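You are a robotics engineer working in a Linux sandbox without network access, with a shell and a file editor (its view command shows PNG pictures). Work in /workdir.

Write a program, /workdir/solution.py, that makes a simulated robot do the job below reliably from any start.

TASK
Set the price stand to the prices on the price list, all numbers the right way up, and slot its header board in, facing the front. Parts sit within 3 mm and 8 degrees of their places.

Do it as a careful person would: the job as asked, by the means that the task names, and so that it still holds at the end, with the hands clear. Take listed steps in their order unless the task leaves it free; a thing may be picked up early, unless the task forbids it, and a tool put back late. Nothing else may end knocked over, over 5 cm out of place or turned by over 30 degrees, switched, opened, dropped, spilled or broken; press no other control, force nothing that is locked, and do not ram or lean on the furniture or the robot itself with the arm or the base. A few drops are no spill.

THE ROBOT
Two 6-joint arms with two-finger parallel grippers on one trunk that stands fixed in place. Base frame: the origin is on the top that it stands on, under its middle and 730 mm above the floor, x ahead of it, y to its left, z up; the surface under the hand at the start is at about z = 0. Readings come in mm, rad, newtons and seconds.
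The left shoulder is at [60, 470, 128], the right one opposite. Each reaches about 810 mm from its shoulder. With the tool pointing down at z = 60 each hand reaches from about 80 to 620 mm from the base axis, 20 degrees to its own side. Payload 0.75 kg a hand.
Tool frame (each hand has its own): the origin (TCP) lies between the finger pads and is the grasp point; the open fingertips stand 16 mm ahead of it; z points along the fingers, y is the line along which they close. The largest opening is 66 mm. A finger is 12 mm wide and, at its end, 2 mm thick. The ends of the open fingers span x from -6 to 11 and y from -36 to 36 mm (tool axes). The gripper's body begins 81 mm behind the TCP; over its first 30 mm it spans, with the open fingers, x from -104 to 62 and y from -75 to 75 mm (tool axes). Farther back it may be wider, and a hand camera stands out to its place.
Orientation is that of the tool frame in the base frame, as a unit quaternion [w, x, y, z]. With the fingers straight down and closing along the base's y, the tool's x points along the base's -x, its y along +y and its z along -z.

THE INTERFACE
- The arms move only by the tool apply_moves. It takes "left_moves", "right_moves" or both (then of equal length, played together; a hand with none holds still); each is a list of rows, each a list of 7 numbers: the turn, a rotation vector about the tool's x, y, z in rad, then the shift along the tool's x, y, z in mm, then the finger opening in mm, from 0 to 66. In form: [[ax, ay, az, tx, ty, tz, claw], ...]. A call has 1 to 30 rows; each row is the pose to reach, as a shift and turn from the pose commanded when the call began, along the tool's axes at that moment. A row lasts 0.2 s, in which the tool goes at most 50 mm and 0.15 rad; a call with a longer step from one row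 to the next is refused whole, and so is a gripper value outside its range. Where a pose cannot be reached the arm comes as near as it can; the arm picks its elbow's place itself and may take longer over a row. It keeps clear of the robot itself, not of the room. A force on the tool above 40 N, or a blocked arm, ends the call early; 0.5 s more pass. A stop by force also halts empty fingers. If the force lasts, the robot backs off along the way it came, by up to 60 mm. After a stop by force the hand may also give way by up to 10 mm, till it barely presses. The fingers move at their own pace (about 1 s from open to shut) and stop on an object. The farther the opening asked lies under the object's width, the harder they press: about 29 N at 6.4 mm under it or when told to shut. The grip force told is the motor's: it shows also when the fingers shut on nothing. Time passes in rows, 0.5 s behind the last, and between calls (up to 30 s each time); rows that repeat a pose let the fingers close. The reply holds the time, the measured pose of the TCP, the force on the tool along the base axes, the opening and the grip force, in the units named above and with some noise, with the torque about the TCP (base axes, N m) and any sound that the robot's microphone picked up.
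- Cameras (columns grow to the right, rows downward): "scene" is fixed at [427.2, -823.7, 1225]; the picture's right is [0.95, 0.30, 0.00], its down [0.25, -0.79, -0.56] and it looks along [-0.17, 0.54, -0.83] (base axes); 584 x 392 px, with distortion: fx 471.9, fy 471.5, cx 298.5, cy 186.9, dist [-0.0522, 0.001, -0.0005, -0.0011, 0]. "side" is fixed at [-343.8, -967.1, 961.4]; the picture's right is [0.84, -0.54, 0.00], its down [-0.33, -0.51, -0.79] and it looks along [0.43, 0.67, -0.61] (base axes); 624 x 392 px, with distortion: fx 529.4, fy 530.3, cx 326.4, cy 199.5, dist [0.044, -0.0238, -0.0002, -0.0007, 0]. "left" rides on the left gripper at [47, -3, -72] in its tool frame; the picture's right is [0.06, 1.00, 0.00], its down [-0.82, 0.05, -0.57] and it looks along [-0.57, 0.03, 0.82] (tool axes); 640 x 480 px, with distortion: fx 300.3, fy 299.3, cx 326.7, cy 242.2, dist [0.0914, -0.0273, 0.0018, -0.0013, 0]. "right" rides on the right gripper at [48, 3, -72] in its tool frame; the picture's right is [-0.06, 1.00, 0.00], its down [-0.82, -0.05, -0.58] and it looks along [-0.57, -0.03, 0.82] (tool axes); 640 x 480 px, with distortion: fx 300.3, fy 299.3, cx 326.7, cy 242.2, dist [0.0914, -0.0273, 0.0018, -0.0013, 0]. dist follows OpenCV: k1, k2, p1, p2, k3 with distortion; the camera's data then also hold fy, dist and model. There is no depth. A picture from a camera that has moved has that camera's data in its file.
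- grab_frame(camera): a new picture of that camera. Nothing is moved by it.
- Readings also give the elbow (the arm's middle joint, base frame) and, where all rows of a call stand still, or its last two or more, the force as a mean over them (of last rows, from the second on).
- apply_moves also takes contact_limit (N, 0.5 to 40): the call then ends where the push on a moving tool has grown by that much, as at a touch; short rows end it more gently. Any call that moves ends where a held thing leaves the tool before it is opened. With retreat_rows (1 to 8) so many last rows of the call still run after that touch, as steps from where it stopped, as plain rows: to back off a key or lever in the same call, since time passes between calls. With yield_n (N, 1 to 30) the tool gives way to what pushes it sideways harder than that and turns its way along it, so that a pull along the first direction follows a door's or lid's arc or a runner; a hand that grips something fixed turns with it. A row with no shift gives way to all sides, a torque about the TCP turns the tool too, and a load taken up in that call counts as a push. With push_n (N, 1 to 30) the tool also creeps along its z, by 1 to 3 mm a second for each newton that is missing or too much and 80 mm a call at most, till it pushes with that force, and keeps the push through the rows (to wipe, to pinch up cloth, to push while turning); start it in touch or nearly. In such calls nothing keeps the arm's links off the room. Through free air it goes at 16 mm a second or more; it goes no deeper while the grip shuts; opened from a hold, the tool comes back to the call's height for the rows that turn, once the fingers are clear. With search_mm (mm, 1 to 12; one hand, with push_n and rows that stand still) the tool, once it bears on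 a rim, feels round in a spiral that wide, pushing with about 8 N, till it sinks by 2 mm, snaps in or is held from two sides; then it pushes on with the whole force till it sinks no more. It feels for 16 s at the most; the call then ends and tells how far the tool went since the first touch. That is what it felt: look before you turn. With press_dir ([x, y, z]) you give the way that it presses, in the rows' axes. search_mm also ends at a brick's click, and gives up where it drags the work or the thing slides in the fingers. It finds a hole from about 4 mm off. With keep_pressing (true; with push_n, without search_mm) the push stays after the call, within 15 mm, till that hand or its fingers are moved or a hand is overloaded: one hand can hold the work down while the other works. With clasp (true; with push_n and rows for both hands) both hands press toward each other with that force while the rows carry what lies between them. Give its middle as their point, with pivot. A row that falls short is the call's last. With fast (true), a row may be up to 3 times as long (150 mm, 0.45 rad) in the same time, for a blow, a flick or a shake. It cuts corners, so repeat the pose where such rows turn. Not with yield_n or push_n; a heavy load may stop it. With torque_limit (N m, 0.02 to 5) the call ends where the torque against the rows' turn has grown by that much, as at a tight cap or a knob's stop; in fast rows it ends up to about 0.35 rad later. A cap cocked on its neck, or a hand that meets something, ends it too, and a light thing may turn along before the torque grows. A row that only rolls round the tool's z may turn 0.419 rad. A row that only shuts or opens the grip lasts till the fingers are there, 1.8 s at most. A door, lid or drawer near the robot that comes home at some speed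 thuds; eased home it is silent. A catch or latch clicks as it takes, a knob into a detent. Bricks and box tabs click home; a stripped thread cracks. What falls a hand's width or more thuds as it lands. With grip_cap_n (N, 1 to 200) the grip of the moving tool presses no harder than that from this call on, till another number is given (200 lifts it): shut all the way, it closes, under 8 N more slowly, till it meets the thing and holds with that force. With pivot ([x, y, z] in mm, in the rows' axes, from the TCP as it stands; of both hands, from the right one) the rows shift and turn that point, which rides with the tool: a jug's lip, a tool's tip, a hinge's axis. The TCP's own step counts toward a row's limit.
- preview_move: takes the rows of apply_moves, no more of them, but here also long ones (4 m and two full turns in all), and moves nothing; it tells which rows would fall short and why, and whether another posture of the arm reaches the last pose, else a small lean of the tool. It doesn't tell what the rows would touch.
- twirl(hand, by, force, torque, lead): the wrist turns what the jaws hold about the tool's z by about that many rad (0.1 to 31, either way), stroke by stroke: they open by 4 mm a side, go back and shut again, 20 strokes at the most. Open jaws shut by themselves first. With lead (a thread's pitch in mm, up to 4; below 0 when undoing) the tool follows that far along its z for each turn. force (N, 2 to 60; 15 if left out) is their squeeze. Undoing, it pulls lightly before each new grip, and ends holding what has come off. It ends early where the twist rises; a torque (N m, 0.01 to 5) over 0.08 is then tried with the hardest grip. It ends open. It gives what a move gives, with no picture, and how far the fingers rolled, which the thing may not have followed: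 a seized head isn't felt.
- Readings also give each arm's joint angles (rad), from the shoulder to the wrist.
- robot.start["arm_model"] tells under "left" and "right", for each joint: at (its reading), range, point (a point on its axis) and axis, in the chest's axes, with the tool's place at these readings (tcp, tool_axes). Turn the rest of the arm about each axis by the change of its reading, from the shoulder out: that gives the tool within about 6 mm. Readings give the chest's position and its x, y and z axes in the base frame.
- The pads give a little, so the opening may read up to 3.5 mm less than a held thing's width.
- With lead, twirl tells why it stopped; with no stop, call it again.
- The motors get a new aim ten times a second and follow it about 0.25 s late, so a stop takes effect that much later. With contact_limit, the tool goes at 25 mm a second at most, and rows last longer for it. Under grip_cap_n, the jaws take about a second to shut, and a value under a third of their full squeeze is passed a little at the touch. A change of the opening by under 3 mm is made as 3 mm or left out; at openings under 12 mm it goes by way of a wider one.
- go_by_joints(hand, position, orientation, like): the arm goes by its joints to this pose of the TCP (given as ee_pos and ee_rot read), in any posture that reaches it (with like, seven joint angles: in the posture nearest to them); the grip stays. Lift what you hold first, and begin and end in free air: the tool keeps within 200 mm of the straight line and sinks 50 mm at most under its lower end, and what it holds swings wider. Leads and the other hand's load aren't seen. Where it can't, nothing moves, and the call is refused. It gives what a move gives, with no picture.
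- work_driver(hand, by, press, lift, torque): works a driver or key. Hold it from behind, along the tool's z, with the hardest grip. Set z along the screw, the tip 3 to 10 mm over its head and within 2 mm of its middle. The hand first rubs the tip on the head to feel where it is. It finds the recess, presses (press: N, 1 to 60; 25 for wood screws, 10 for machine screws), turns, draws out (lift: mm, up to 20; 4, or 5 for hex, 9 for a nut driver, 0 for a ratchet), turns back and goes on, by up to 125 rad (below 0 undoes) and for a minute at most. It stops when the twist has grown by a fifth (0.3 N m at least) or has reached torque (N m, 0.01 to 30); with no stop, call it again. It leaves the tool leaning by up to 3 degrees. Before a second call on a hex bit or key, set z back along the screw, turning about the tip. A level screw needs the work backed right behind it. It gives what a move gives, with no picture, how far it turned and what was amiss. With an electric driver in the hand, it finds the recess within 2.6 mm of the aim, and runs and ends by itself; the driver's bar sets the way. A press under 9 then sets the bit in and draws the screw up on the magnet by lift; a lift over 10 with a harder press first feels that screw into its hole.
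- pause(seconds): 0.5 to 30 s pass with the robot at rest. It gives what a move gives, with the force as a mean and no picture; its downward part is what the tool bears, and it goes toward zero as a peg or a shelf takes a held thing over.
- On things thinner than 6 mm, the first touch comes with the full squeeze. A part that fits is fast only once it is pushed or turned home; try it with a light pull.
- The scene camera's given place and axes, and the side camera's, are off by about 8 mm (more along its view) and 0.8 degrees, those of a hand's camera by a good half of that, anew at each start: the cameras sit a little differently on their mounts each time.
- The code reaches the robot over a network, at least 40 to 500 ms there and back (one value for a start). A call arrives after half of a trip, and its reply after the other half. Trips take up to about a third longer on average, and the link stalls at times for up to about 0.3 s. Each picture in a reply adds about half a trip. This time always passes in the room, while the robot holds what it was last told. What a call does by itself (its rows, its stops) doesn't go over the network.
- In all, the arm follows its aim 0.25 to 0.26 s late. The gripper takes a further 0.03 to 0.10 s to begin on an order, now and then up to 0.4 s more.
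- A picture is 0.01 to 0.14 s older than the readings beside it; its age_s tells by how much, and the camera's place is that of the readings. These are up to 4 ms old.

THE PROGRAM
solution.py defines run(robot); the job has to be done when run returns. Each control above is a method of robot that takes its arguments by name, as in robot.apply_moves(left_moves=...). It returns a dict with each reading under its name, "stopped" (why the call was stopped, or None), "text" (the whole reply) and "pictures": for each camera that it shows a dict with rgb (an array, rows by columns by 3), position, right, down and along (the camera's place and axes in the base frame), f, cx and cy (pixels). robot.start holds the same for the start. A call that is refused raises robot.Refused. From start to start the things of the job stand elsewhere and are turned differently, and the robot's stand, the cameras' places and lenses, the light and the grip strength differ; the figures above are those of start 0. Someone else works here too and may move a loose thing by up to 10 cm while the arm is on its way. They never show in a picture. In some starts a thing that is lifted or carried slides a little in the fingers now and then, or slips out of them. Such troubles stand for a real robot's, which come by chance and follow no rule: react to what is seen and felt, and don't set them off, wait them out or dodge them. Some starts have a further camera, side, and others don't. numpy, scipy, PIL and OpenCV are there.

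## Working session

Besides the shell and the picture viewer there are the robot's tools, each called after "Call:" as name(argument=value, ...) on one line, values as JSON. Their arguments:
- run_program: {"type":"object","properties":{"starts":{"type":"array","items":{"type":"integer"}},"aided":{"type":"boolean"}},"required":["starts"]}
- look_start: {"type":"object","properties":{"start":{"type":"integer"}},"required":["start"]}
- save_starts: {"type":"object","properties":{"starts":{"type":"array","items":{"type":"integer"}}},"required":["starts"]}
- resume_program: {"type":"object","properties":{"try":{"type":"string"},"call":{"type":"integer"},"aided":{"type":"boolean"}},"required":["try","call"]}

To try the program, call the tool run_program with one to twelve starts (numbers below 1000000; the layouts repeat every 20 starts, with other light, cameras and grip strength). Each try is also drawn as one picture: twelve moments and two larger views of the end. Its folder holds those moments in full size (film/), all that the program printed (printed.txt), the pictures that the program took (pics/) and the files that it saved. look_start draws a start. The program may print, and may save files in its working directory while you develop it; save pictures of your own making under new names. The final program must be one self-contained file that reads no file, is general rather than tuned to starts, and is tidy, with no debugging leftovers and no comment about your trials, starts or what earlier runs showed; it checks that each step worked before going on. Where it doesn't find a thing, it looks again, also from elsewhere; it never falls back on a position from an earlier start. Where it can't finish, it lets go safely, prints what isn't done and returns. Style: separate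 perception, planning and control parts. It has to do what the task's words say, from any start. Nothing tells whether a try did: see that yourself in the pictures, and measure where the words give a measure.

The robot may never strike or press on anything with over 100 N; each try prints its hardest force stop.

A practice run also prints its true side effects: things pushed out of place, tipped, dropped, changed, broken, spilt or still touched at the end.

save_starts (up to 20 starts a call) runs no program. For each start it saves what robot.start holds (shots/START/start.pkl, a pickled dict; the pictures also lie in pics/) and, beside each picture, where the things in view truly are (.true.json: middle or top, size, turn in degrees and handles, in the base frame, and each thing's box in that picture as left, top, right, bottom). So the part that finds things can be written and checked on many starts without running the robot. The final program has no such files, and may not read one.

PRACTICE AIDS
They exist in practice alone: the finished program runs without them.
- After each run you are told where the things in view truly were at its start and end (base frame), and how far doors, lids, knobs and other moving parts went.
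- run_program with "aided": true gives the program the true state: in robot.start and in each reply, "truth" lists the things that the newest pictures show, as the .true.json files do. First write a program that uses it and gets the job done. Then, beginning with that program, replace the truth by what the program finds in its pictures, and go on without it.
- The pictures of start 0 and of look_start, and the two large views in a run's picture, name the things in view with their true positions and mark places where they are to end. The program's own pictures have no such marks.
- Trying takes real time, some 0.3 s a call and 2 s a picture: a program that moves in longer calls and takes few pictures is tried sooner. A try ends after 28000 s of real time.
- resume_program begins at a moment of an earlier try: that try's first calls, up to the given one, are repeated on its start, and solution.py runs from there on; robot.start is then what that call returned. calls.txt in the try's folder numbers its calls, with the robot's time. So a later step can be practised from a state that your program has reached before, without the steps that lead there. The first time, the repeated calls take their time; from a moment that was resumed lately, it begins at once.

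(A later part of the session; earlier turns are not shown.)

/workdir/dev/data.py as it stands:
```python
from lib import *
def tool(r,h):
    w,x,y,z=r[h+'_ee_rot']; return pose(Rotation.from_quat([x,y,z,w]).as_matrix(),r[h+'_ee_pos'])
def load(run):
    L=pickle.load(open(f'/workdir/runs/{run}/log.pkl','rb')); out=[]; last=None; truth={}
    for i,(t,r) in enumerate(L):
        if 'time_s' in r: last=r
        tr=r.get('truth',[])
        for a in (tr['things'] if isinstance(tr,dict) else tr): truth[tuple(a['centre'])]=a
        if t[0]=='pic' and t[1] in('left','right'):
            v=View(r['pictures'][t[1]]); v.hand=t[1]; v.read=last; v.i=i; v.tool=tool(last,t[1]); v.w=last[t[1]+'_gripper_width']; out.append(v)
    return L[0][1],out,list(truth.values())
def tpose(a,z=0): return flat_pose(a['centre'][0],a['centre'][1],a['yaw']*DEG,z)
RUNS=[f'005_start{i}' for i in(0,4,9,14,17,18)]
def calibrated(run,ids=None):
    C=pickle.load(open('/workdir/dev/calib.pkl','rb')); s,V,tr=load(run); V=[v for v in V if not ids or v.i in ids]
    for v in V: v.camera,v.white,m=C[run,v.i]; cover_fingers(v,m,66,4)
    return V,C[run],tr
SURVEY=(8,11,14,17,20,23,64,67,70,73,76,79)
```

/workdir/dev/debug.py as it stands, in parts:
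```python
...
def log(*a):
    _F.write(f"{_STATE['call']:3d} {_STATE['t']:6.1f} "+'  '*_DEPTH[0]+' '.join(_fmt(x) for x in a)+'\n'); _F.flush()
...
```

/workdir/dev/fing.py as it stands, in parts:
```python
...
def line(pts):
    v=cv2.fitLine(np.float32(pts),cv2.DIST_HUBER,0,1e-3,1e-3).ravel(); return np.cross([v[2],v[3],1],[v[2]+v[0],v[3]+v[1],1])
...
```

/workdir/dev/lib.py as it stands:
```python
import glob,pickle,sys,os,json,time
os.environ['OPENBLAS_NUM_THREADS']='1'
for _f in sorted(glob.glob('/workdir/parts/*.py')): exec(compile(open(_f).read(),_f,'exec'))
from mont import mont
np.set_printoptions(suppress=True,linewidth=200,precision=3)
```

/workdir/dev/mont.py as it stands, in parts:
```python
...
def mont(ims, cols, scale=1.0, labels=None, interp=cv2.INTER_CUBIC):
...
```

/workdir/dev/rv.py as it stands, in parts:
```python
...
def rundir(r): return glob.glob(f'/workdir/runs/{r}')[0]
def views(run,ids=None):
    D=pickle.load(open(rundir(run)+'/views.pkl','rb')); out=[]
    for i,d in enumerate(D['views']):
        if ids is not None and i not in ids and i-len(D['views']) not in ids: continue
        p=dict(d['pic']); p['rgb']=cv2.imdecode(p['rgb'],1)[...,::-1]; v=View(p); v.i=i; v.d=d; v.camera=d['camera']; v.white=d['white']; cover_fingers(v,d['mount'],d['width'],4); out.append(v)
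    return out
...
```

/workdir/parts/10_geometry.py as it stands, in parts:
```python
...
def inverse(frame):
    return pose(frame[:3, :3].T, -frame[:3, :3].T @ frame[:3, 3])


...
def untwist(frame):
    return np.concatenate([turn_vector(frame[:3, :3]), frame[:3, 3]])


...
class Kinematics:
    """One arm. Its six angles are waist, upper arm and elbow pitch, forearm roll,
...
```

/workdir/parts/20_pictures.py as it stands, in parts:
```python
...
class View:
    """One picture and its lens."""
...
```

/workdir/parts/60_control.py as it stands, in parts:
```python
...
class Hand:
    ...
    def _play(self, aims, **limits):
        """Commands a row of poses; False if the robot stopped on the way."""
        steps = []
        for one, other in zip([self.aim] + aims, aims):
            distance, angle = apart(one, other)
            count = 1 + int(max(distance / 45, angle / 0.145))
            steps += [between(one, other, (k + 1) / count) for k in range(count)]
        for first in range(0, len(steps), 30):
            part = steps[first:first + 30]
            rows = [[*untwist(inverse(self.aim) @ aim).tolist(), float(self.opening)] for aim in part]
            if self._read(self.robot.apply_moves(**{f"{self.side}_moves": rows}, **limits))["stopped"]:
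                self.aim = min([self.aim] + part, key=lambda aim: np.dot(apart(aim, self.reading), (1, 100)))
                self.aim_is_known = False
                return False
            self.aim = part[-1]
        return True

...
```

```bash
cd /workdir && python3 -c "import matplotlib; print(matplotlib.__version__)"; cat > dev/plot.py <<'E'
import cv2,numpy as np
COL=[(200,0,0),(0,0,220),(0,150,0),(0,140,200),(150,0,150),(0,0,0),(150,150,0)]
def plot(series,title='',w=500,h=330,line=False):
    xs=np.concatenate([np.asarray(s[0],float) for s in series]); ys=np.concatenate([np.asarray(s[1],float) for s in series]); im=np.full((h,w,3),255,np.uint8)
    x0,x1,y0,y1=xs.min(),xs.max()+1e-9,ys.min(),ys.max()+1e-9
    X=lambda x:int(35+(x-x0)/(x1-x0)*(w-45)); Y=lambda y:int(h-20-(y-y0)/(y1-y0)*(h-38))
    def ticks(a,b):
        s=10**np.floor(np.log10((b-a)/5)); s*=next(m for m in(1,2,5,10) if (b-a)/(s*m)<=10); return np.arange(np.ceil(a/s),np.floor(b/s)+1)*s
    for t in ticks(x0,x1): cv2.line(im,(X(t),15),(X(t),h-18),(215,)*3); cv2.putText(im,f'{t:g}',(X(t)-8,h-5),0,.35,(0,0,0))
    for t in ticks(y0,y1): cv2.line(im,(32,Y(t)),(w-8,Y(t)),(215,)*3); cv2.putText(im,f'{t:g}',(1,Y(t)+4),0,.35,(0,0,0))
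    for k,(a,b) in enumerate(series):
        P=[(X(x),Y(y)) for x,y in zip(a,b)]
        for p in P: cv2.circle(im,p,2,COL[k%7],-1)
        if line: cv2.polylines(im,[np.array(P)],False,COL[k%7])
    cv2.putText(im,title,(40,12),0,.45,(0,0,0)); return im
E
cat > dev/t12.py <<'E'
from rv import *
from plot import plot
D=pickle.load(open(rundir(sys.argv[1])+'/calls.pkl','rb')); M=[m for m in D['moves'] if m['free'] and m['side']==sys.argv[2]]
ims=[]
for j in range(6):
    S=[m for m in M if m['n']==1]
    ims.append(plot([([(m['cmd']-m['q0'])[j]*1e3 for m in S],[(m['q']-m['q0'])[j]*1e3 for m in S])],f'j{j}: moved vs cmd-q0',380,300))
    ims.append(plot([([m['call'] for m in M if (m['n']>1)==big and (m['q']-m['q0'])[j]*w>.002 and m['ways'][j]==w],[(m['cmd']-m['q'])[j]*1e3 for m in M if (m['n']>1)==big and (m['q']-m['q0'])[j]*w>.002 and m['ways'][j]==w]) for big in(0,1) for w in(1,-1)],f'j{j} lag',380,300))
cv2.imwrite('v/a.png',mont(ims,4))
E
python3 dev/t12.py 008* left
```

```text
Traceback (most recent call last):
  File "<string>", line 1, in <module>
    import matplotlib; print(matplotlib.__version__)
    ^^^^^^^^^^^^^^^^^
ModuleNotFoundError: No module named 'matplotlib'
```

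View /workdir/v/a.png

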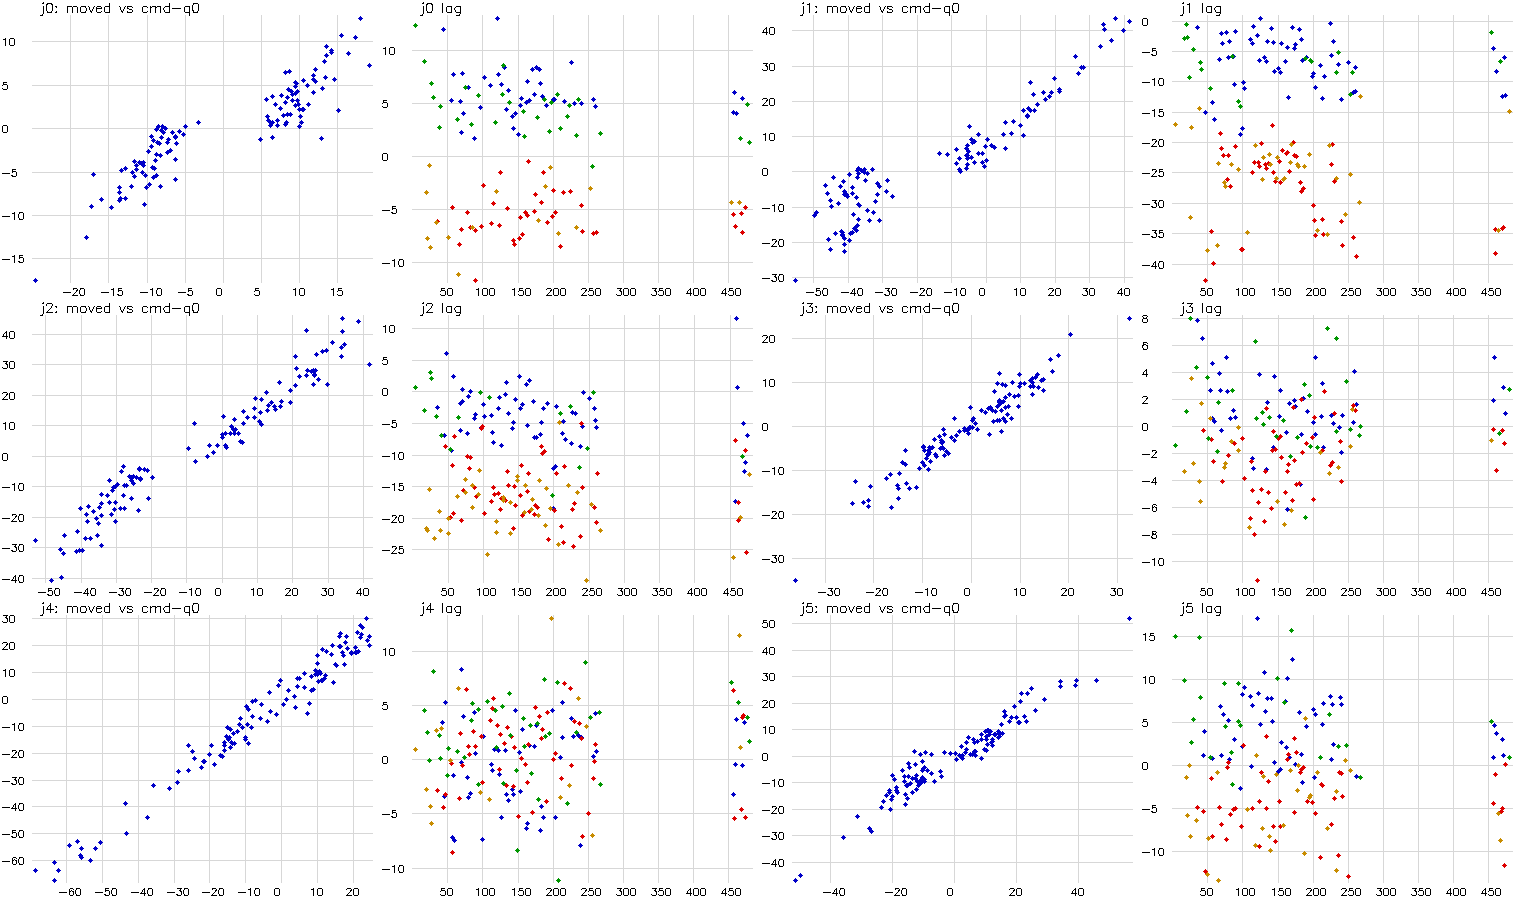

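```bash
cd /workdir && cat > dev/t13.py <<'E'
from rv import *
from data import tool
D=pickle.load(open(rundir('008*')+'/calls.pkl','rb')); S=pickle.load(open(rundir('008*')+'/views.pkl','rb'))['start']; K=Kinematics(S['arm_model']['left'],128)
print(D['calls'][42][2]['text']); print(np.array(D['calls'][42][1]['left_moves']))
for m in D['moves']:
    if 35<=m['call']<=60:
        r=D['calls'][m['call']-1][2]; qj=np.array(r['left_joint angles'])[K.USED]*K.sign+K.zero
        print(m['call'],'cmd',((m['cmd']-m['want'])*1e3).round(1),'lag',((m['cmd']-m['q'])*1e3).round(1),'moved',((m['q']-m['q0'])*1e3).round(0),'qj-q',((qj-m['q'])*1e3).round(0))
L=pickle.load(open('runs/003_start2/log.pkl','rb'))
for t,r in L:
    if t[0]=='mv': print(len(t[2]),t[2][-1],r[t[1]+'_ee_pos'],r[t[1]+'_ee_rot'])
E
python3 dev/t13.py
```

```text
time_s: 102.2
left_ee_pos: [304.4, -68.4, 73.0]
left_ee_rot: [0.086, 0.626, 0.769, -0.096]
left_force: [2.5, -9.5, -0.7]
left_wrist_torque: [0.14, 0.08, 0.05]
left_gripper_width: 20.8
left_grasp_force: 33.3
left_joint angles: [1.11, 0.745, 0.0, 0.965, 0.11, 1.197, -0.284]
left_elbow: [170.2, 248.9, 307.8]
right_ee_pos: [280.8, -392.5, 208.5]
right_ee_rot: [-0.019, 0.726, -0.687, -0.038]
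right_force: [4.3, 2.3, 1.7]
right_wrist_torque: [-0.01, -0.11, -0.07]
right_gripper_width: 66.0
right_grasp_force: 0.1
right_joint angles: [0.267, -0.408, 0.0, 2.046, 0.082, 1.511, -1.363]
right_elbow: [-1.9, -487.0, 426.9]
left joints allow a turn about the tool's z of: [2.618, -3.316]
chest position: [0.2, 0.1, 127.8]
chest axes: [[1.0, 0.0, 0.0], [0.0, 1.0, 0.0], [0.0, 0.0, 1.0]]
[[ -0.003  -0.008  -0.002  -1.115   2.14   -0.027   0.   ]
 [ -0.01   -0.035  -0.001  -6.178   2.77  -14.77    0.   ]
 [ -0.01   -0.036  -0.002  -6.206   3.137 -14.812   0.   ]
 [ -0.01   -0.036  -0.002  -6.206   3.137 -14.812   0.   ]]
35 cmd [-6.2  1.9 -3.5  4.4  2.7 -6.4] lag [-6.2 -1.1 -2.4  7.9 -2.8 -4.9] moved [ -5.  43.  23.  25. -61. -47.] qj-q [ 0.  0.  1. -1. -2.  2.]
36 cmd [-6.2 -1.1 -1.7  7.9 -2.8 -4.9] lag [-0.4 -6.3 -1.1 -1.9  0.5  7.3] moved [  -7.   76.   41.   53. -116.  -66.] qj-q [ 3. -1.  2. -3. -1.  5.]
38 cmd [  6.8 -27.1 -22.4   1.9   3.2   7.1] lag [  2.7 -14.3 -18.9  -4.1   2.3  14.9] moved [  6. -89. -45. -37. 112.  52.] qj-q [-2.  1.  1.  3. -1. -4.]
39 cmd [  2.7  -1.4 -20.8  -4.1   2.3  14.9] lag [  4.7  -6.9 -22.   -5.6   0.1   7.8] moved [   93.  1067. -1635.  -414.   438.  1579.] qj-q [ 1.  0.  0. -0.  0.  1.]
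41 cmd [-8.3 -6.9 -1.9 -5.6 -5.9  7.8] lag [-4.2 -8.  -6.8  1.7  2.9  4.9] moved [ -2.   9.  60. -13. -77.  -7.] qj-q [-1.  0.  1.  2. -1. -0.]
42 cmd [ 8.8 -8.  -6.8  7.7  8.9  4.9] lag [14.  -8.5 -5.8  6.6  3.4  3.2] moved [-1.  1. -2.  8.  9. -1.] qj-q [ 0.  1.  1. -0.  0.  0.]
43 cmd [ 14.  -34.5  -5.2   6.6  -2.6   5.6] lag [ 11.9 -35.8  -3.9   4.   -7.1   1.2] moved [ 7.  1. -0.  1. -1.  3.] qj-q [ 0. -0. -1.  1.  1. -1.]
44 cmd [ -1.1 -35.8  -3.9  -0.9  -7.1  -9.1] lag [ -3.9 -36.6  -3.7  -0.3  -4.4  -5.3] moved [ 1. -1.  1. -3. -7. -8.] qj-q [-1.  0.  0.  3.  0.  1.]
45 cmd [ -3.9 -36.6  -3.7  -0.3   1.6   6.7] lag [ -6.3 -35.6  -7.    0.5  -3.4   3.9] moved [-0. -2.  3. -0.  8.  7.] qj-q [-0.  2. -3.  2.  3.  0.]
46 cmd [ -6.3  -9.6 -27.   -0.1  -9.4  -8.1] lag [ -7.1 -15.1  -8.6   0.1  -3.2 -11.5] moved [ -2.   6. -22.   1. -11.   1.] qj-q [-1.  1. -3.  1.  4. -1.]
47 cmd [ -7.1 -41.1  11.4  -0.7   2.8 -11.5] lag [ -8.2 -42.6   6.2   1.    5.2 -12.3] moved [ 0. -4. 24. -2.  4. -3.] qj-q [-1. -0. -0.  3.  0. -3.]
48 cmd [ -8.2 -16.6   6.2   0.9  -0.8 -12.3] lag [ -6.7 -12.4   1.7  -0.3  -0.7  -6.9] moved [ -3.   0.  16.   2. -20.  -4.] qj-q [-0. -0.  2.  1. -1.  1.]
49 cmd [  4.8 -16.6   6.2   0.9  -0.8  -0.3] lag [  4.6 -12.   11.    1.  -12.5   1.1] moved [ 2.  4.  0. -2. -2.  5.] qj-q [ 0.  0.  3.  1. -4.  0.]
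50 cmd [  4.8 -42.6 -13.9   6.9   5.2 -12.3] lag [  3.6 -37.8 -20.    3.6  -1.5 -12.7] moved [  2. -21. -49.   6.  77.  -6.] qj-q [ 0. -0. -0.  2.  1. -1.]
51 cmd [ -9.4 -11.9 -20.    3.6  -1.5 -12.7] lag [ -7.6  -7.2 -22.5  -0.9   1.1  -8.4] moved [ -4.   0. -36.   4.  21.  -6.] qj-q [ 0. -1.  3.  1. -1.  0.]
53 cmd [-7.6 -7.3 -2.4 -5.5 -4.9  3.6] lag [ -7.4 -11.1  -9.1   0.6  -0.1   0.9] moved [  4.  28.  33. -18. -33.  17.] qj-q [ 0.  0.  1.  2. -2. -0.]
54 cmd [ -7.4 -37.1 -29.1   6.6  -0.1   0.9] lag [ -6.  -39.  -19.8   2.6  -6.2  -2.5] moved [ -1.  -1. -11.  10.   5.   1.] qj-q [-0. -0.  0.  2. -0. -1.]
55 cmd [  6.8 -39.    0.2  -3.4  -6.2 -12.3] lag [  5.2 -34.6  -9.3  -1.   -0.4  -1.4] moved [  3.  -6.  19.  -6. -12. -14.] qj-q [ 1. -0.  2.  1. -3.  1.]
56 cmd [ -7.8  -8.6 -29.3   5.    5.6  10.6] lag [ -8.5 -13.5 -11.7   4.7  -7.1   0.8] moved [ -1.   9. -27.   3.  19.  21.] qj-q [-1. -0.  2.  0. -1. -1.]
57 cmd [ -8.5 -39.5   8.3   4.7 -13.1 -11.2] lag [ -4.9 -42.7   2.4   0.6  -8.6  -8.2] moved [ -4.  -2.  23.   4. -17. -13.] qj-q [-0. -1.  2.  2. -2.  0.]
58 cmd [  8.1 -42.7 -17.6  -5.   -2.6   3.8] lag [  7.7 -39.9 -19.3  -2.6  -1.5   5.1] moved [ 4. -6. -4. -6.  3.  2.] qj-q [-0.  0. -1.  1. -0. -1.]
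59 cmd [ -5.3 -13.9 -19.3   3.4  -1.5   5.1] lag [ -5.5 -16.1  -7.    0.4  -7.5   4.5] moved [ -0.   5. -14.   5.   7.   2.] qj-q [ 0. -1.  1.  2. -0.  2.]
60 cmd [ -5.5 -16.1  13.   -5.6 -13.5   4.5] lag [ -5.5 -11.5  -3.   -4.5  -1.    3.2] moved [ -0.  -2.  46.  -5. -41.   3.] qj-q [-2.  1. -1.  3.  1.  1.]
3 0 [276.1, 32.6, 82.2] [-0.018, 0.707, 0.707, 0.007]
3 0 [275.9, 35.0, 82.8] [-0.018, 0.707, 0.707, 0.007]
3 0 [276.9, 37.3, 82.9] [-0.017, 0.706, 0.708, 0.006]
3 0 [276.4, 38.5, 83.0] [-0.017, 0.706, 0.708, 0.006]
3 0 [277.5, 40.4, 83.3] [-0.017, 0.706, 0.708, 0.006]
3 0 [277.3, 42.3, 83.7] [-0.017, 0.706, 0.708, 0.006]
3 0 [277.1, 42.6, 83.7] [-0.018, 0.706, 0.708, 0.006]
3 0 [277.2, 42.0, 85.3] [-0.016, 0.706, 0.708, 0.006]
3 0 [277.7, 41.1, 87.3] [-0.015, 0.706, 0.708, 0.005]
3 0 [278.5, 39.3, 90.5] [-0.013, 0.706, 0.708, 0.004]
3 0 [279.9, 36.7, 91.4] [-0.012, 0.706, 0.708, 0.004]
3 0 [280.0, 35.7, 90.9] [-0.012, 0.705, 0.709, 0.004]
3 0 [281.0, 34.3, 90.6] [-0.012, 0.705, 0.709, 0.004]
3 0 [281.0, 34.3, 90.5] [-0.012, 0.705, 0.709, 0.004]
3 0 [281.5, 32.8, 90.2] [-0.012, 0.706, 0.708, 0.004]
3 0 [283.1, 32.8, 89.9] [-0.012, 0.706, 0.708, 0.004]
3 0 [284.9, 33.2, 90.7] [-0.011, 0.706, 0.708, 0.004]
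3 0 [286.1, 32.7, 90.8] [-0.012, 0.706, 0.708, 0.004]
3 0 [286.1, 32.9, 90.8] [-0.012, 0.706, 0.708, 0.004]
3 0 [286.1, 33.0, 90.8] [-0.012, 0.706, 0.708, 0.004]
3 0 [286.2, 32.8, 90.8] [-0.011, 0.706, 0.708, 0.004]
3 0 [285.5, 32.4, 89.9] [-0.011, 0.705, 0.709, 0.004]
3 0 [283.8, 31.6, 89.8] [-0.011, 0.705, 0.709, 0.004]
3 0 [282.5, 32.0, 87.8] [-0.013, 0.705, 0.709, 0.004]
3 1 [282.1, 32.9, 84.9] [-0.014, 0.705, 0.709, 0.005]
3 1 [282.2, 32.5, 84.7] [-0.012, 0.705, 0.709, 0.004]
3 1 [281.8, 33.2, 82.4] [-0.013, 0.705, 0.709, 0.004]
3 1 [281.9, 33.3, 81.2] [-0.012, 0.705, 0.709, 0.004]
3 1 [281.9, 32.7, 81.1] [-0.01, 0.705, 0.709, 0.004]
3 1 [282.3, 32.3, 80.5] [-0.009, 0.705, 0.709, 0.002]
3 -1 [282.1, 32.6, 80.5] [-0.009, 0.705, 0.709, 0.003]
3 -1 [281.7, 33.3, 80.4] [-0.012, 0.705, 0.709, 0.004]
3 -1 [281.2, 34.5, 80.3] [-0.015, 0.705, 0.709, 0.005]
3 -1 [281.0, 35.0, 80.5] [-0.016, 0.705, 0.709, 0.005]
3 -1 [280.4, 36.3, 80.5] [-0.019, 0.705, 0.709, 0.007]
3 -1 [280.3, 36.7, 81.2] [-0.021, 0.705, 0.709, 0.007]
```

```bash
cd /workdir && cat > dev/t13.py <<'E'
from rv import *
from data import tool
from plot import plot
D=pickle.load(open(rundir('008*')+'/calls.pkl','rb')); VV=pickle.load(open(rundir('008*')+'/views.pkl','rb')); S=VV['start']; K=Kinematics(S['arm_model']['left'],128)
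R=[r for n,k,r in D['calls'][40:200] if n=='apply_moves']
for k in('right_ee_pos','right_ee_rot','right_joint angles','right_force'): a=np.array([r[k] for r in R]); print(k,a.std(0),a[-1]-a[0])
T0=tool(R[0],'right'); print(np.std([untwist(inverse(T0)@tool(r,'right'))[:3] for r in R],0)*1e3)
Q=lambda r: np.array(r['left_joint angles'])[K.USED]*K.sign+K.zero
e=np.array([(K.tool(Q(r))-tool(r,'left'))[:3,3] for r in R]); print('fk-pos',e.mean(0),e.std(0))
m=[inverse(K.tool(Q(D['calls'][d['call']-2][2])))@View({**d['pic'],'rgb':np.zeros((2,2,3))}).told for d in VV['views'] if d['side']=='left']
e=np.array([untwist(inverse(m[0])@x) for x in m]); print('cam',e.std(0)*np.repeat([1e3,1],3))
M=[m for m in D['moves'] if m['side']=='left']; prev=None
for m in M:
    m['q']=Q(D['calls'][m['call']-1][2]); m['q0']=m['q'] if prev is None else prev; prev=m['q']
    if 41<=m['call']<=59: print(m['call'],'lag',((m['cmd']-m['q'])*1e3).round(0),'moved',((m['q']-m['q0'])*1e3).round(0))
M=[m for m in M if m['free']]; ims=[]
for j in range(6):
    S=[m for m in M if m['n']==1]
    ims.append(plot([([np.clip((m['q']-m['q0'])[j]*1e3,-30,30) for m in S],[(m['cmd']-m['q'])[j]*1e3 for m in S])],f'j{j}: lag vs moved'))
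cv2.imwrite('v/a.png',mont(ims,3))
E
python3 dev/t13.py
```

```text
right_ee_pos [0.082 0.049 0.076] [-0.3 -0.1 -0.2]
right_ee_rot [0. 0. 0. 0.] [0. 0. 0. 0.]
right_joint angles [0.    0.    0.    0.    0.    0.    0.001] [ 0.     0.     0.     0.     0.     0.    -0.002]
right_force [0.537 0.505 0.53 ] [-0.6 -0.3 -1. ]
[0. 0. 0.]
fk-pos [ 0.094  0.01  -0.009] [0.286 0.259 0.316]
cam [0.95  1.062 0.83  0.242 0.252 0.258]
41 lag [-3. -8. -8. -0.  4.  5.] moved [ -3.   9.  61. -11. -78.  -8.]
42 lag [14. -9. -7.  7.  3.  3.] moved [ 0.  1. -2.  6. 10.  0.]
43 lag [ 12. -36.  -3.   2.  -8.   3.] moved [ 7.  0. -2.  3.  0.  1.]
44 lag [ -3. -37.  -4.  -3.  -5.  -6.] moved [ 0.  0.  2. -2. -8. -6.]
45 lag [ -6. -38.  -4.  -1.  -6.   4.] moved [ 0.  0.  0. -1. 10.  6.]
46 lag [ -6. -16.  -6.  -1.  -7. -10.] moved [ -2.   5. -21.   0. -10.  -1.]
47 lag [ -7. -42.   6.  -2.   5.  -9.] moved [ 0. -5. 26.  0.  0. -4.]
48 lag [ -7. -12.  -0.  -1.   1.  -8.] moved [ -2.   0.  18.   0. -21.   0.]
49 lag [  4. -12.   8.   0.  -9.   1.] moved [ 2.  4.  1. -2. -4.  4.]
50 lag [  3. -38. -20.   2.  -3. -12.] moved [  2. -21. -52.   7.  82.  -7.]
51 lag [ -8.  -7. -25.  -2.   2.  -9.] moved [ -4.   0. -33.   3.  18.  -5.]
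53 lag [ -8. -11. -10.  -1.   2.   1.] moved [  4.  29.  31. -17. -34.  17.]
54 lag [ -6. -39. -20.   1.  -6.  -1.] moved [ -2.  -1. -12.  10.   7.   0.]
55 lag [  5. -35. -12.  -2.   2.  -3.] moved [  4.  -6.  21.  -7. -14. -12.]
56 lag [ -8. -13. -13.   4.  -6.   1.] moved [ -2.   9. -28.   2.  20.  19.]
57 lag [ -5. -42.   0.  -1.  -7.  -8.] moved [ -4.  -2.  24.   5. -18. -12.]
58 lag [  8. -40. -18.  -4.  -1.   6.] moved [ 4. -5. -7. -7.  5.  1.]
59 lag [ -6. -16.  -8.  -1.  -7.   3.] moved [  0.   4. -12.   6.   7.   4.]
```

View /workdir/v/a.png

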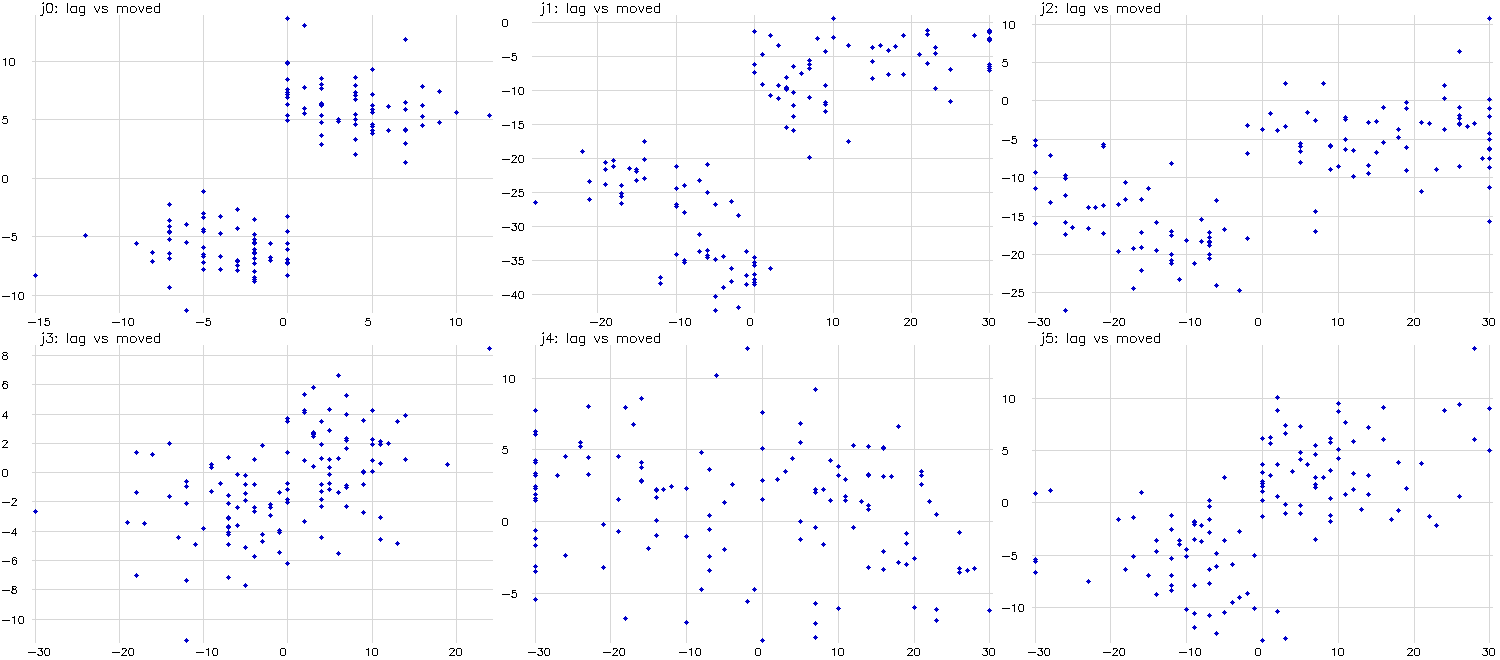

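```bash
cd /workdir && ls && cat build.sh && wc -l parts/* && cat parts/00_head.py parts/10_geometry.py
```

```text
build.sh
dev
parts
pics
runs
shots
solution.py
start0
v
#!/bin/bash
# build.sh [final]
cd /workdir
python3 - "$@" <<'P'
import glob,sys
s='\n\n'.join(open(f).read().rstrip('\n')+'\n' for f in sorted(glob.glob('parts/*.py')))
if 'final' not in sys.argv: s+=open('dev/debug.py').read()
for a in sys.argv[1:]:
    if a.endswith('.py'): s+=open(a).read()
open('solution.py','w').write(s); compile(s,'s','exec'); print(len(s.split('\n')),'lines')
P
   16 parts/00_head.py
  211 parts/10_geometry.py
  283 parts/20_pictures.py
   40 parts/25_hand.py
   82 parts/30_stand.py
   34 parts/35_glyphs.py
  121 parts/36_blocks.py
  134 parts/37_list.py
  188 parts/40_world.py
  141 parts/45_scene.py
  230 parts/50_planning.py
  101 parts/60_control.py
  254 parts/70_job.py
 1835 total
"""Sets a price stand to the prices on the price list and slots its header board in.

Lengths are in mm and angles in rad. Poses are 4x4 matrices in the base frame unless
their name says otherwise.
"""
import copy
import itertools
import math
from dataclasses import dataclass, field
from functools import cached_property

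import cv2
import numpy as np
from numpy.linalg import norm
from scipy.optimize import linear_sum_assignment
from scipy.spatial.transform import Rotation
# ======================================================================
# Geometry
# ======================================================================

UP = np.array([0.0, 0.0, 1.0])
DEG = math.pi / 180


def pose(rotation=None, position=(0, 0, 0)):
    """A 4x4 rigid transform."""
    out = np.eye(4)
    if rotation is not None:
        out[:3, :3] = rotation
    out[:3, 3] = position
    return out


def turn(vector):
    return cv2.Rodrigues(np.array(vector, float))[0]


def turn_vector(rotation):
    skew = np.array([rotation[2, 1] - rotation[1, 2], rotation[0, 2] - rotation[2, 0],
                     rotation[1, 0] - rotation[0, 1]]) / 2
    sine, cosine = norm(skew), (np.trace(rotation) - 1) / 2
    if cosine < -0.99:
        return Rotation.from_matrix(rotation).as_rotvec()
    return skew if sine < 1e-12 else skew * math.atan2(sine, cosine) / sine


def shift(x=0.0, y=0.0, z=0.0):
    return pose(None, (x, y, z))


def flat_pose(x, y, yaw, z=0.0):
    return pose(turn((0, 0, yaw)), (x, y, z))


def yaw_of(frame):
    return math.atan2(frame[1, 0] - frame[0, 1], frame[0, 0] + frame[1, 1])


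def tilt_of(frame):
    return math.acos(np.clip(frame[2, 2], -1, 1))


def inverse(frame):
    return pose(frame[:3, :3].T, -frame[:3, :3].T @ frame[:3, 3])


def twist(vector):
    """The transform of a 6-vector: rotation vector, then shift."""
    return pose(turn(vector[:3]), vector[3:6])


def untwist(frame):
    return np.concatenate([turn_vector(frame[:3, :3]), frame[:3, 3]])


def adjoint(frame):
    """Turns a twist that is given in `frame` into the same motion in that frame's parent."""
    x, y, z = frame[:3, 3]
    out = np.zeros((6, 6))
    out[:3, :3] = out[3:, 3:] = frame[:3, :3]
    out[3:, :3] = np.array([[0, -z, y], [z, 0, -x], [-y, x, 0]]) @ frame[:3, :3]
    return out


def raised(frame, height):
    return shift(0, 0, height) @ frame


def between(one, other, part):
    step = turn_vector(one[:3, :3].T @ other[:3, :3])
    return pose(one[:3, :3] @ turn(part * step), (1 - part) * one[:3, 3] + part * other[:3, 3])


def apart(one, other):
    """The distance and the angle between two poses."""
    return norm(one[:3, 3] - other[:3, 3]), norm(turn_vector(one[:3, :3].T @ other[:3, :3]))


def close(one, other, distance, degrees):
    gap, angle = apart(one, other)
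    return gap <= distance and angle <= degrees * DEG


def spread(turning, shifting):
    """The covariance of a twist, from standard deviations in degrees and mm."""
    return np.diag(np.concatenate([np.broadcast_to(turning, 3) * DEG, np.broadcast_to(shifting, 3)]) ** 2)


def carry(frame, points):
    return np.asarray(points, float) @ frame[:3, :3].T + frame[:3, 3]


def unit(vectors):
    return vectors / np.maximum(norm(vectors, axis=-1, keepdims=True), 1e-12)


def wrap(angle):
    return (angle + math.pi) % (2 * math.pi) - math.pi


def nearest_rotation(matrix):
    u, _, v = np.linalg.svd(matrix)
    return u @ v


def grid(*axes):
    return np.stack(np.meshgrid(*axes, indexing="ij"), -1).reshape(-1, len(axes)).astype(float)


class Solid:
    """The convex body between two polygons whose corners correspond."""

    def __init__(self, bottom, top):
        self.corners, count = np.vstack([bottom, top]).astype(float), len(bottom)
        self.faces = [tuple(range(count)), tuple(range(count, 2 * count))]
        self.faces += [(k, (k + 1) % count, count + (k + 1) % count, count + k) for k in range(count)]
        first, second, third = (self.corners[[face[k] for face in self.faces]] for k in range(3))
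        self.middle = self.corners.mean(0)
        self.radius = norm(self.corners - self.middle, axis=1).max()
        normals = unit(np.cross(second - first, third - second))
        self.normals = normals * np.sign((normals * (first - self.middle)).sum(1, keepdims=True))
        self.offsets = (self.normals @ self.corners.T).max(1)

    @classmethod
    def box(cls, low, high):
        ring = ((low[0], low[1]), (high[0], low[1]), (high[0], high[1]), (low[0], high[1]))
        return cls(*([(x, y, z) for x, y in ring] for z in (low[2], high[2])))

    @cached_property
    def wire(self):
        """Points along all edges."""
        spacing = np.clip(self.radius / 9, 4, 14)
        return np.vstack([np.linspace(a, b, 2 + int(math.dist(a, b) / spacing))[1:-1] for a, b, _, _ in self.ridges()]
                         + [self.corners])

    def distance(self, points):
        """Distance to the nearest face's plane; negative inside."""
        return (points @ self.normals.T - self.offsets).max(-1)

    def hides(self, points, eye, margin):
        """Whether the body, grown by the margin, lies between the points and the eye."""
        gap = self.offsets + margin - points @ self.normals.T
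        rate = (eye - points) @ self.normals.T
        crossing = gap / np.where(np.abs(rate) < 1e-9, 1e-9, rate)
        enters = np.where(rate < 0, crossing, 0).max(1)
        leaves = np.where(rate >= 0, crossing, 1).min(1)
        return np.maximum(enters, 0) < np.minimum(leaves, 1)

    def ridges(self):
        """Each edge's two ends and the normals of its two faces."""
        sides = {}
        for normal, face in zip(self.normals, self.faces):
            for ends in zip(face, face[1:] + face[:1]):
                sides.setdefault(tuple(sorted(ends)), []).append(normal)
        return [(self.corners[a], self.corners[b], *normals) for (a, b), normals in sides.items()]


class Kinematics:
    """One arm. Its six angles are waist, upper arm and elbow pitch, forearm roll,
    wrist pitch and wrist roll, all zero with the arm stretched out along x."""

    USED = [0, 1, 3, 4, 5, 6]
    AXES = np.array([[0, 0, 1], [0, 1, 0], [0, 1, 0], [1, 0, 0], [0, 1, 0], [1, 0, 0]], float)
    FLANGE = np.array([[0, 0, 1], [0, 1, 0], [-1, 0, 0]], float)

    def __init__(self, model, chest_height):
        point, axis = np.array(model["point"])[self.USED], np.array(model["axis"])[self.USED]
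        tool_axes = np.array(model["tool_axes"]).T
        self.shoulder = point[1] + chest_height * UP
        self.upper, self.fore = norm(point[2] - point[1]), norm(point[4] - point[2])
        self.hand = (np.array(model["tcp"]) - point[4]) @ tool_axes
        angles = self.solve(pose(tool_axes, np.array(model["tcp"]) + chest_height * UP))
        self.sign = np.sign((self.chain(angles)[2] * axis).sum(1))
        self.zero = wrap(angles - self.sign * np.array(model["at"])[self.USED])
        self.limits = np.sort(self.sign[:, None] * np.array(model["range"])[self.USED] + self.zero[:, None])

    def chain(self, angles):
        """The tool's pose, and a point on each joint's axis and that axis."""
        rotation, position = np.eye(3), self.shoulder
        points, axes = [], []
        for angle, axis, length in zip(angles, self.AXES, (0, self.upper, self.fore, 0, 0, 0)):
            points.append(position)
            axes.append(rotation @ axis)
            rotation = rotation @ turn(axis * angle)
            position = position + length * rotation[:, 0]
        rotation = rotation @ self.FLANGE
        return pose(rotation, position + rotation @ self.hand), np.array(points), np.array(axes)

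    def tool(self, angles):
        return self.chain(angles)[0]

    def slack(self, angles):
        """How much farther the arm could stretch."""
        return self.upper + self.fore - math.hypot(self.upper + self.fore * math.cos(angles[2]),
                                                   self.fore * math.sin(angles[2]))

    def solve(self, tool):
        """The angles for a pose, elbow up; for a pose out of reach, the stretched arm's."""
        wrist = carry(tool, -self.hand) - self.shoulder
        waist = math.atan2(wrist[1], wrist[0])
        bend = math.acos(np.clip((wrist @ wrist - self.upper ** 2 - self.fore ** 2)
                                 / (2 * self.upper * self.fore), -1, 1))
        lift = (-math.atan2(wrist[2], math.hypot(wrist[0], wrist[1]))
                - math.atan2(self.fore * math.sin(bend), self.upper + self.fore * math.cos(bend)))
        rest = (turn((0, 0, waist)) @ turn((0, lift + bend, 0))).T @ tool[:3, :3] @ self.FLANGE.T
        return np.array([waist, lift, bend, math.atan2(rest[1, 0], -rest[2, 0]),
                         math.acos(np.clip(rest[0, 0], -1, 1)), math.atan2(rest[0, 1], rest[0, 2])])
```

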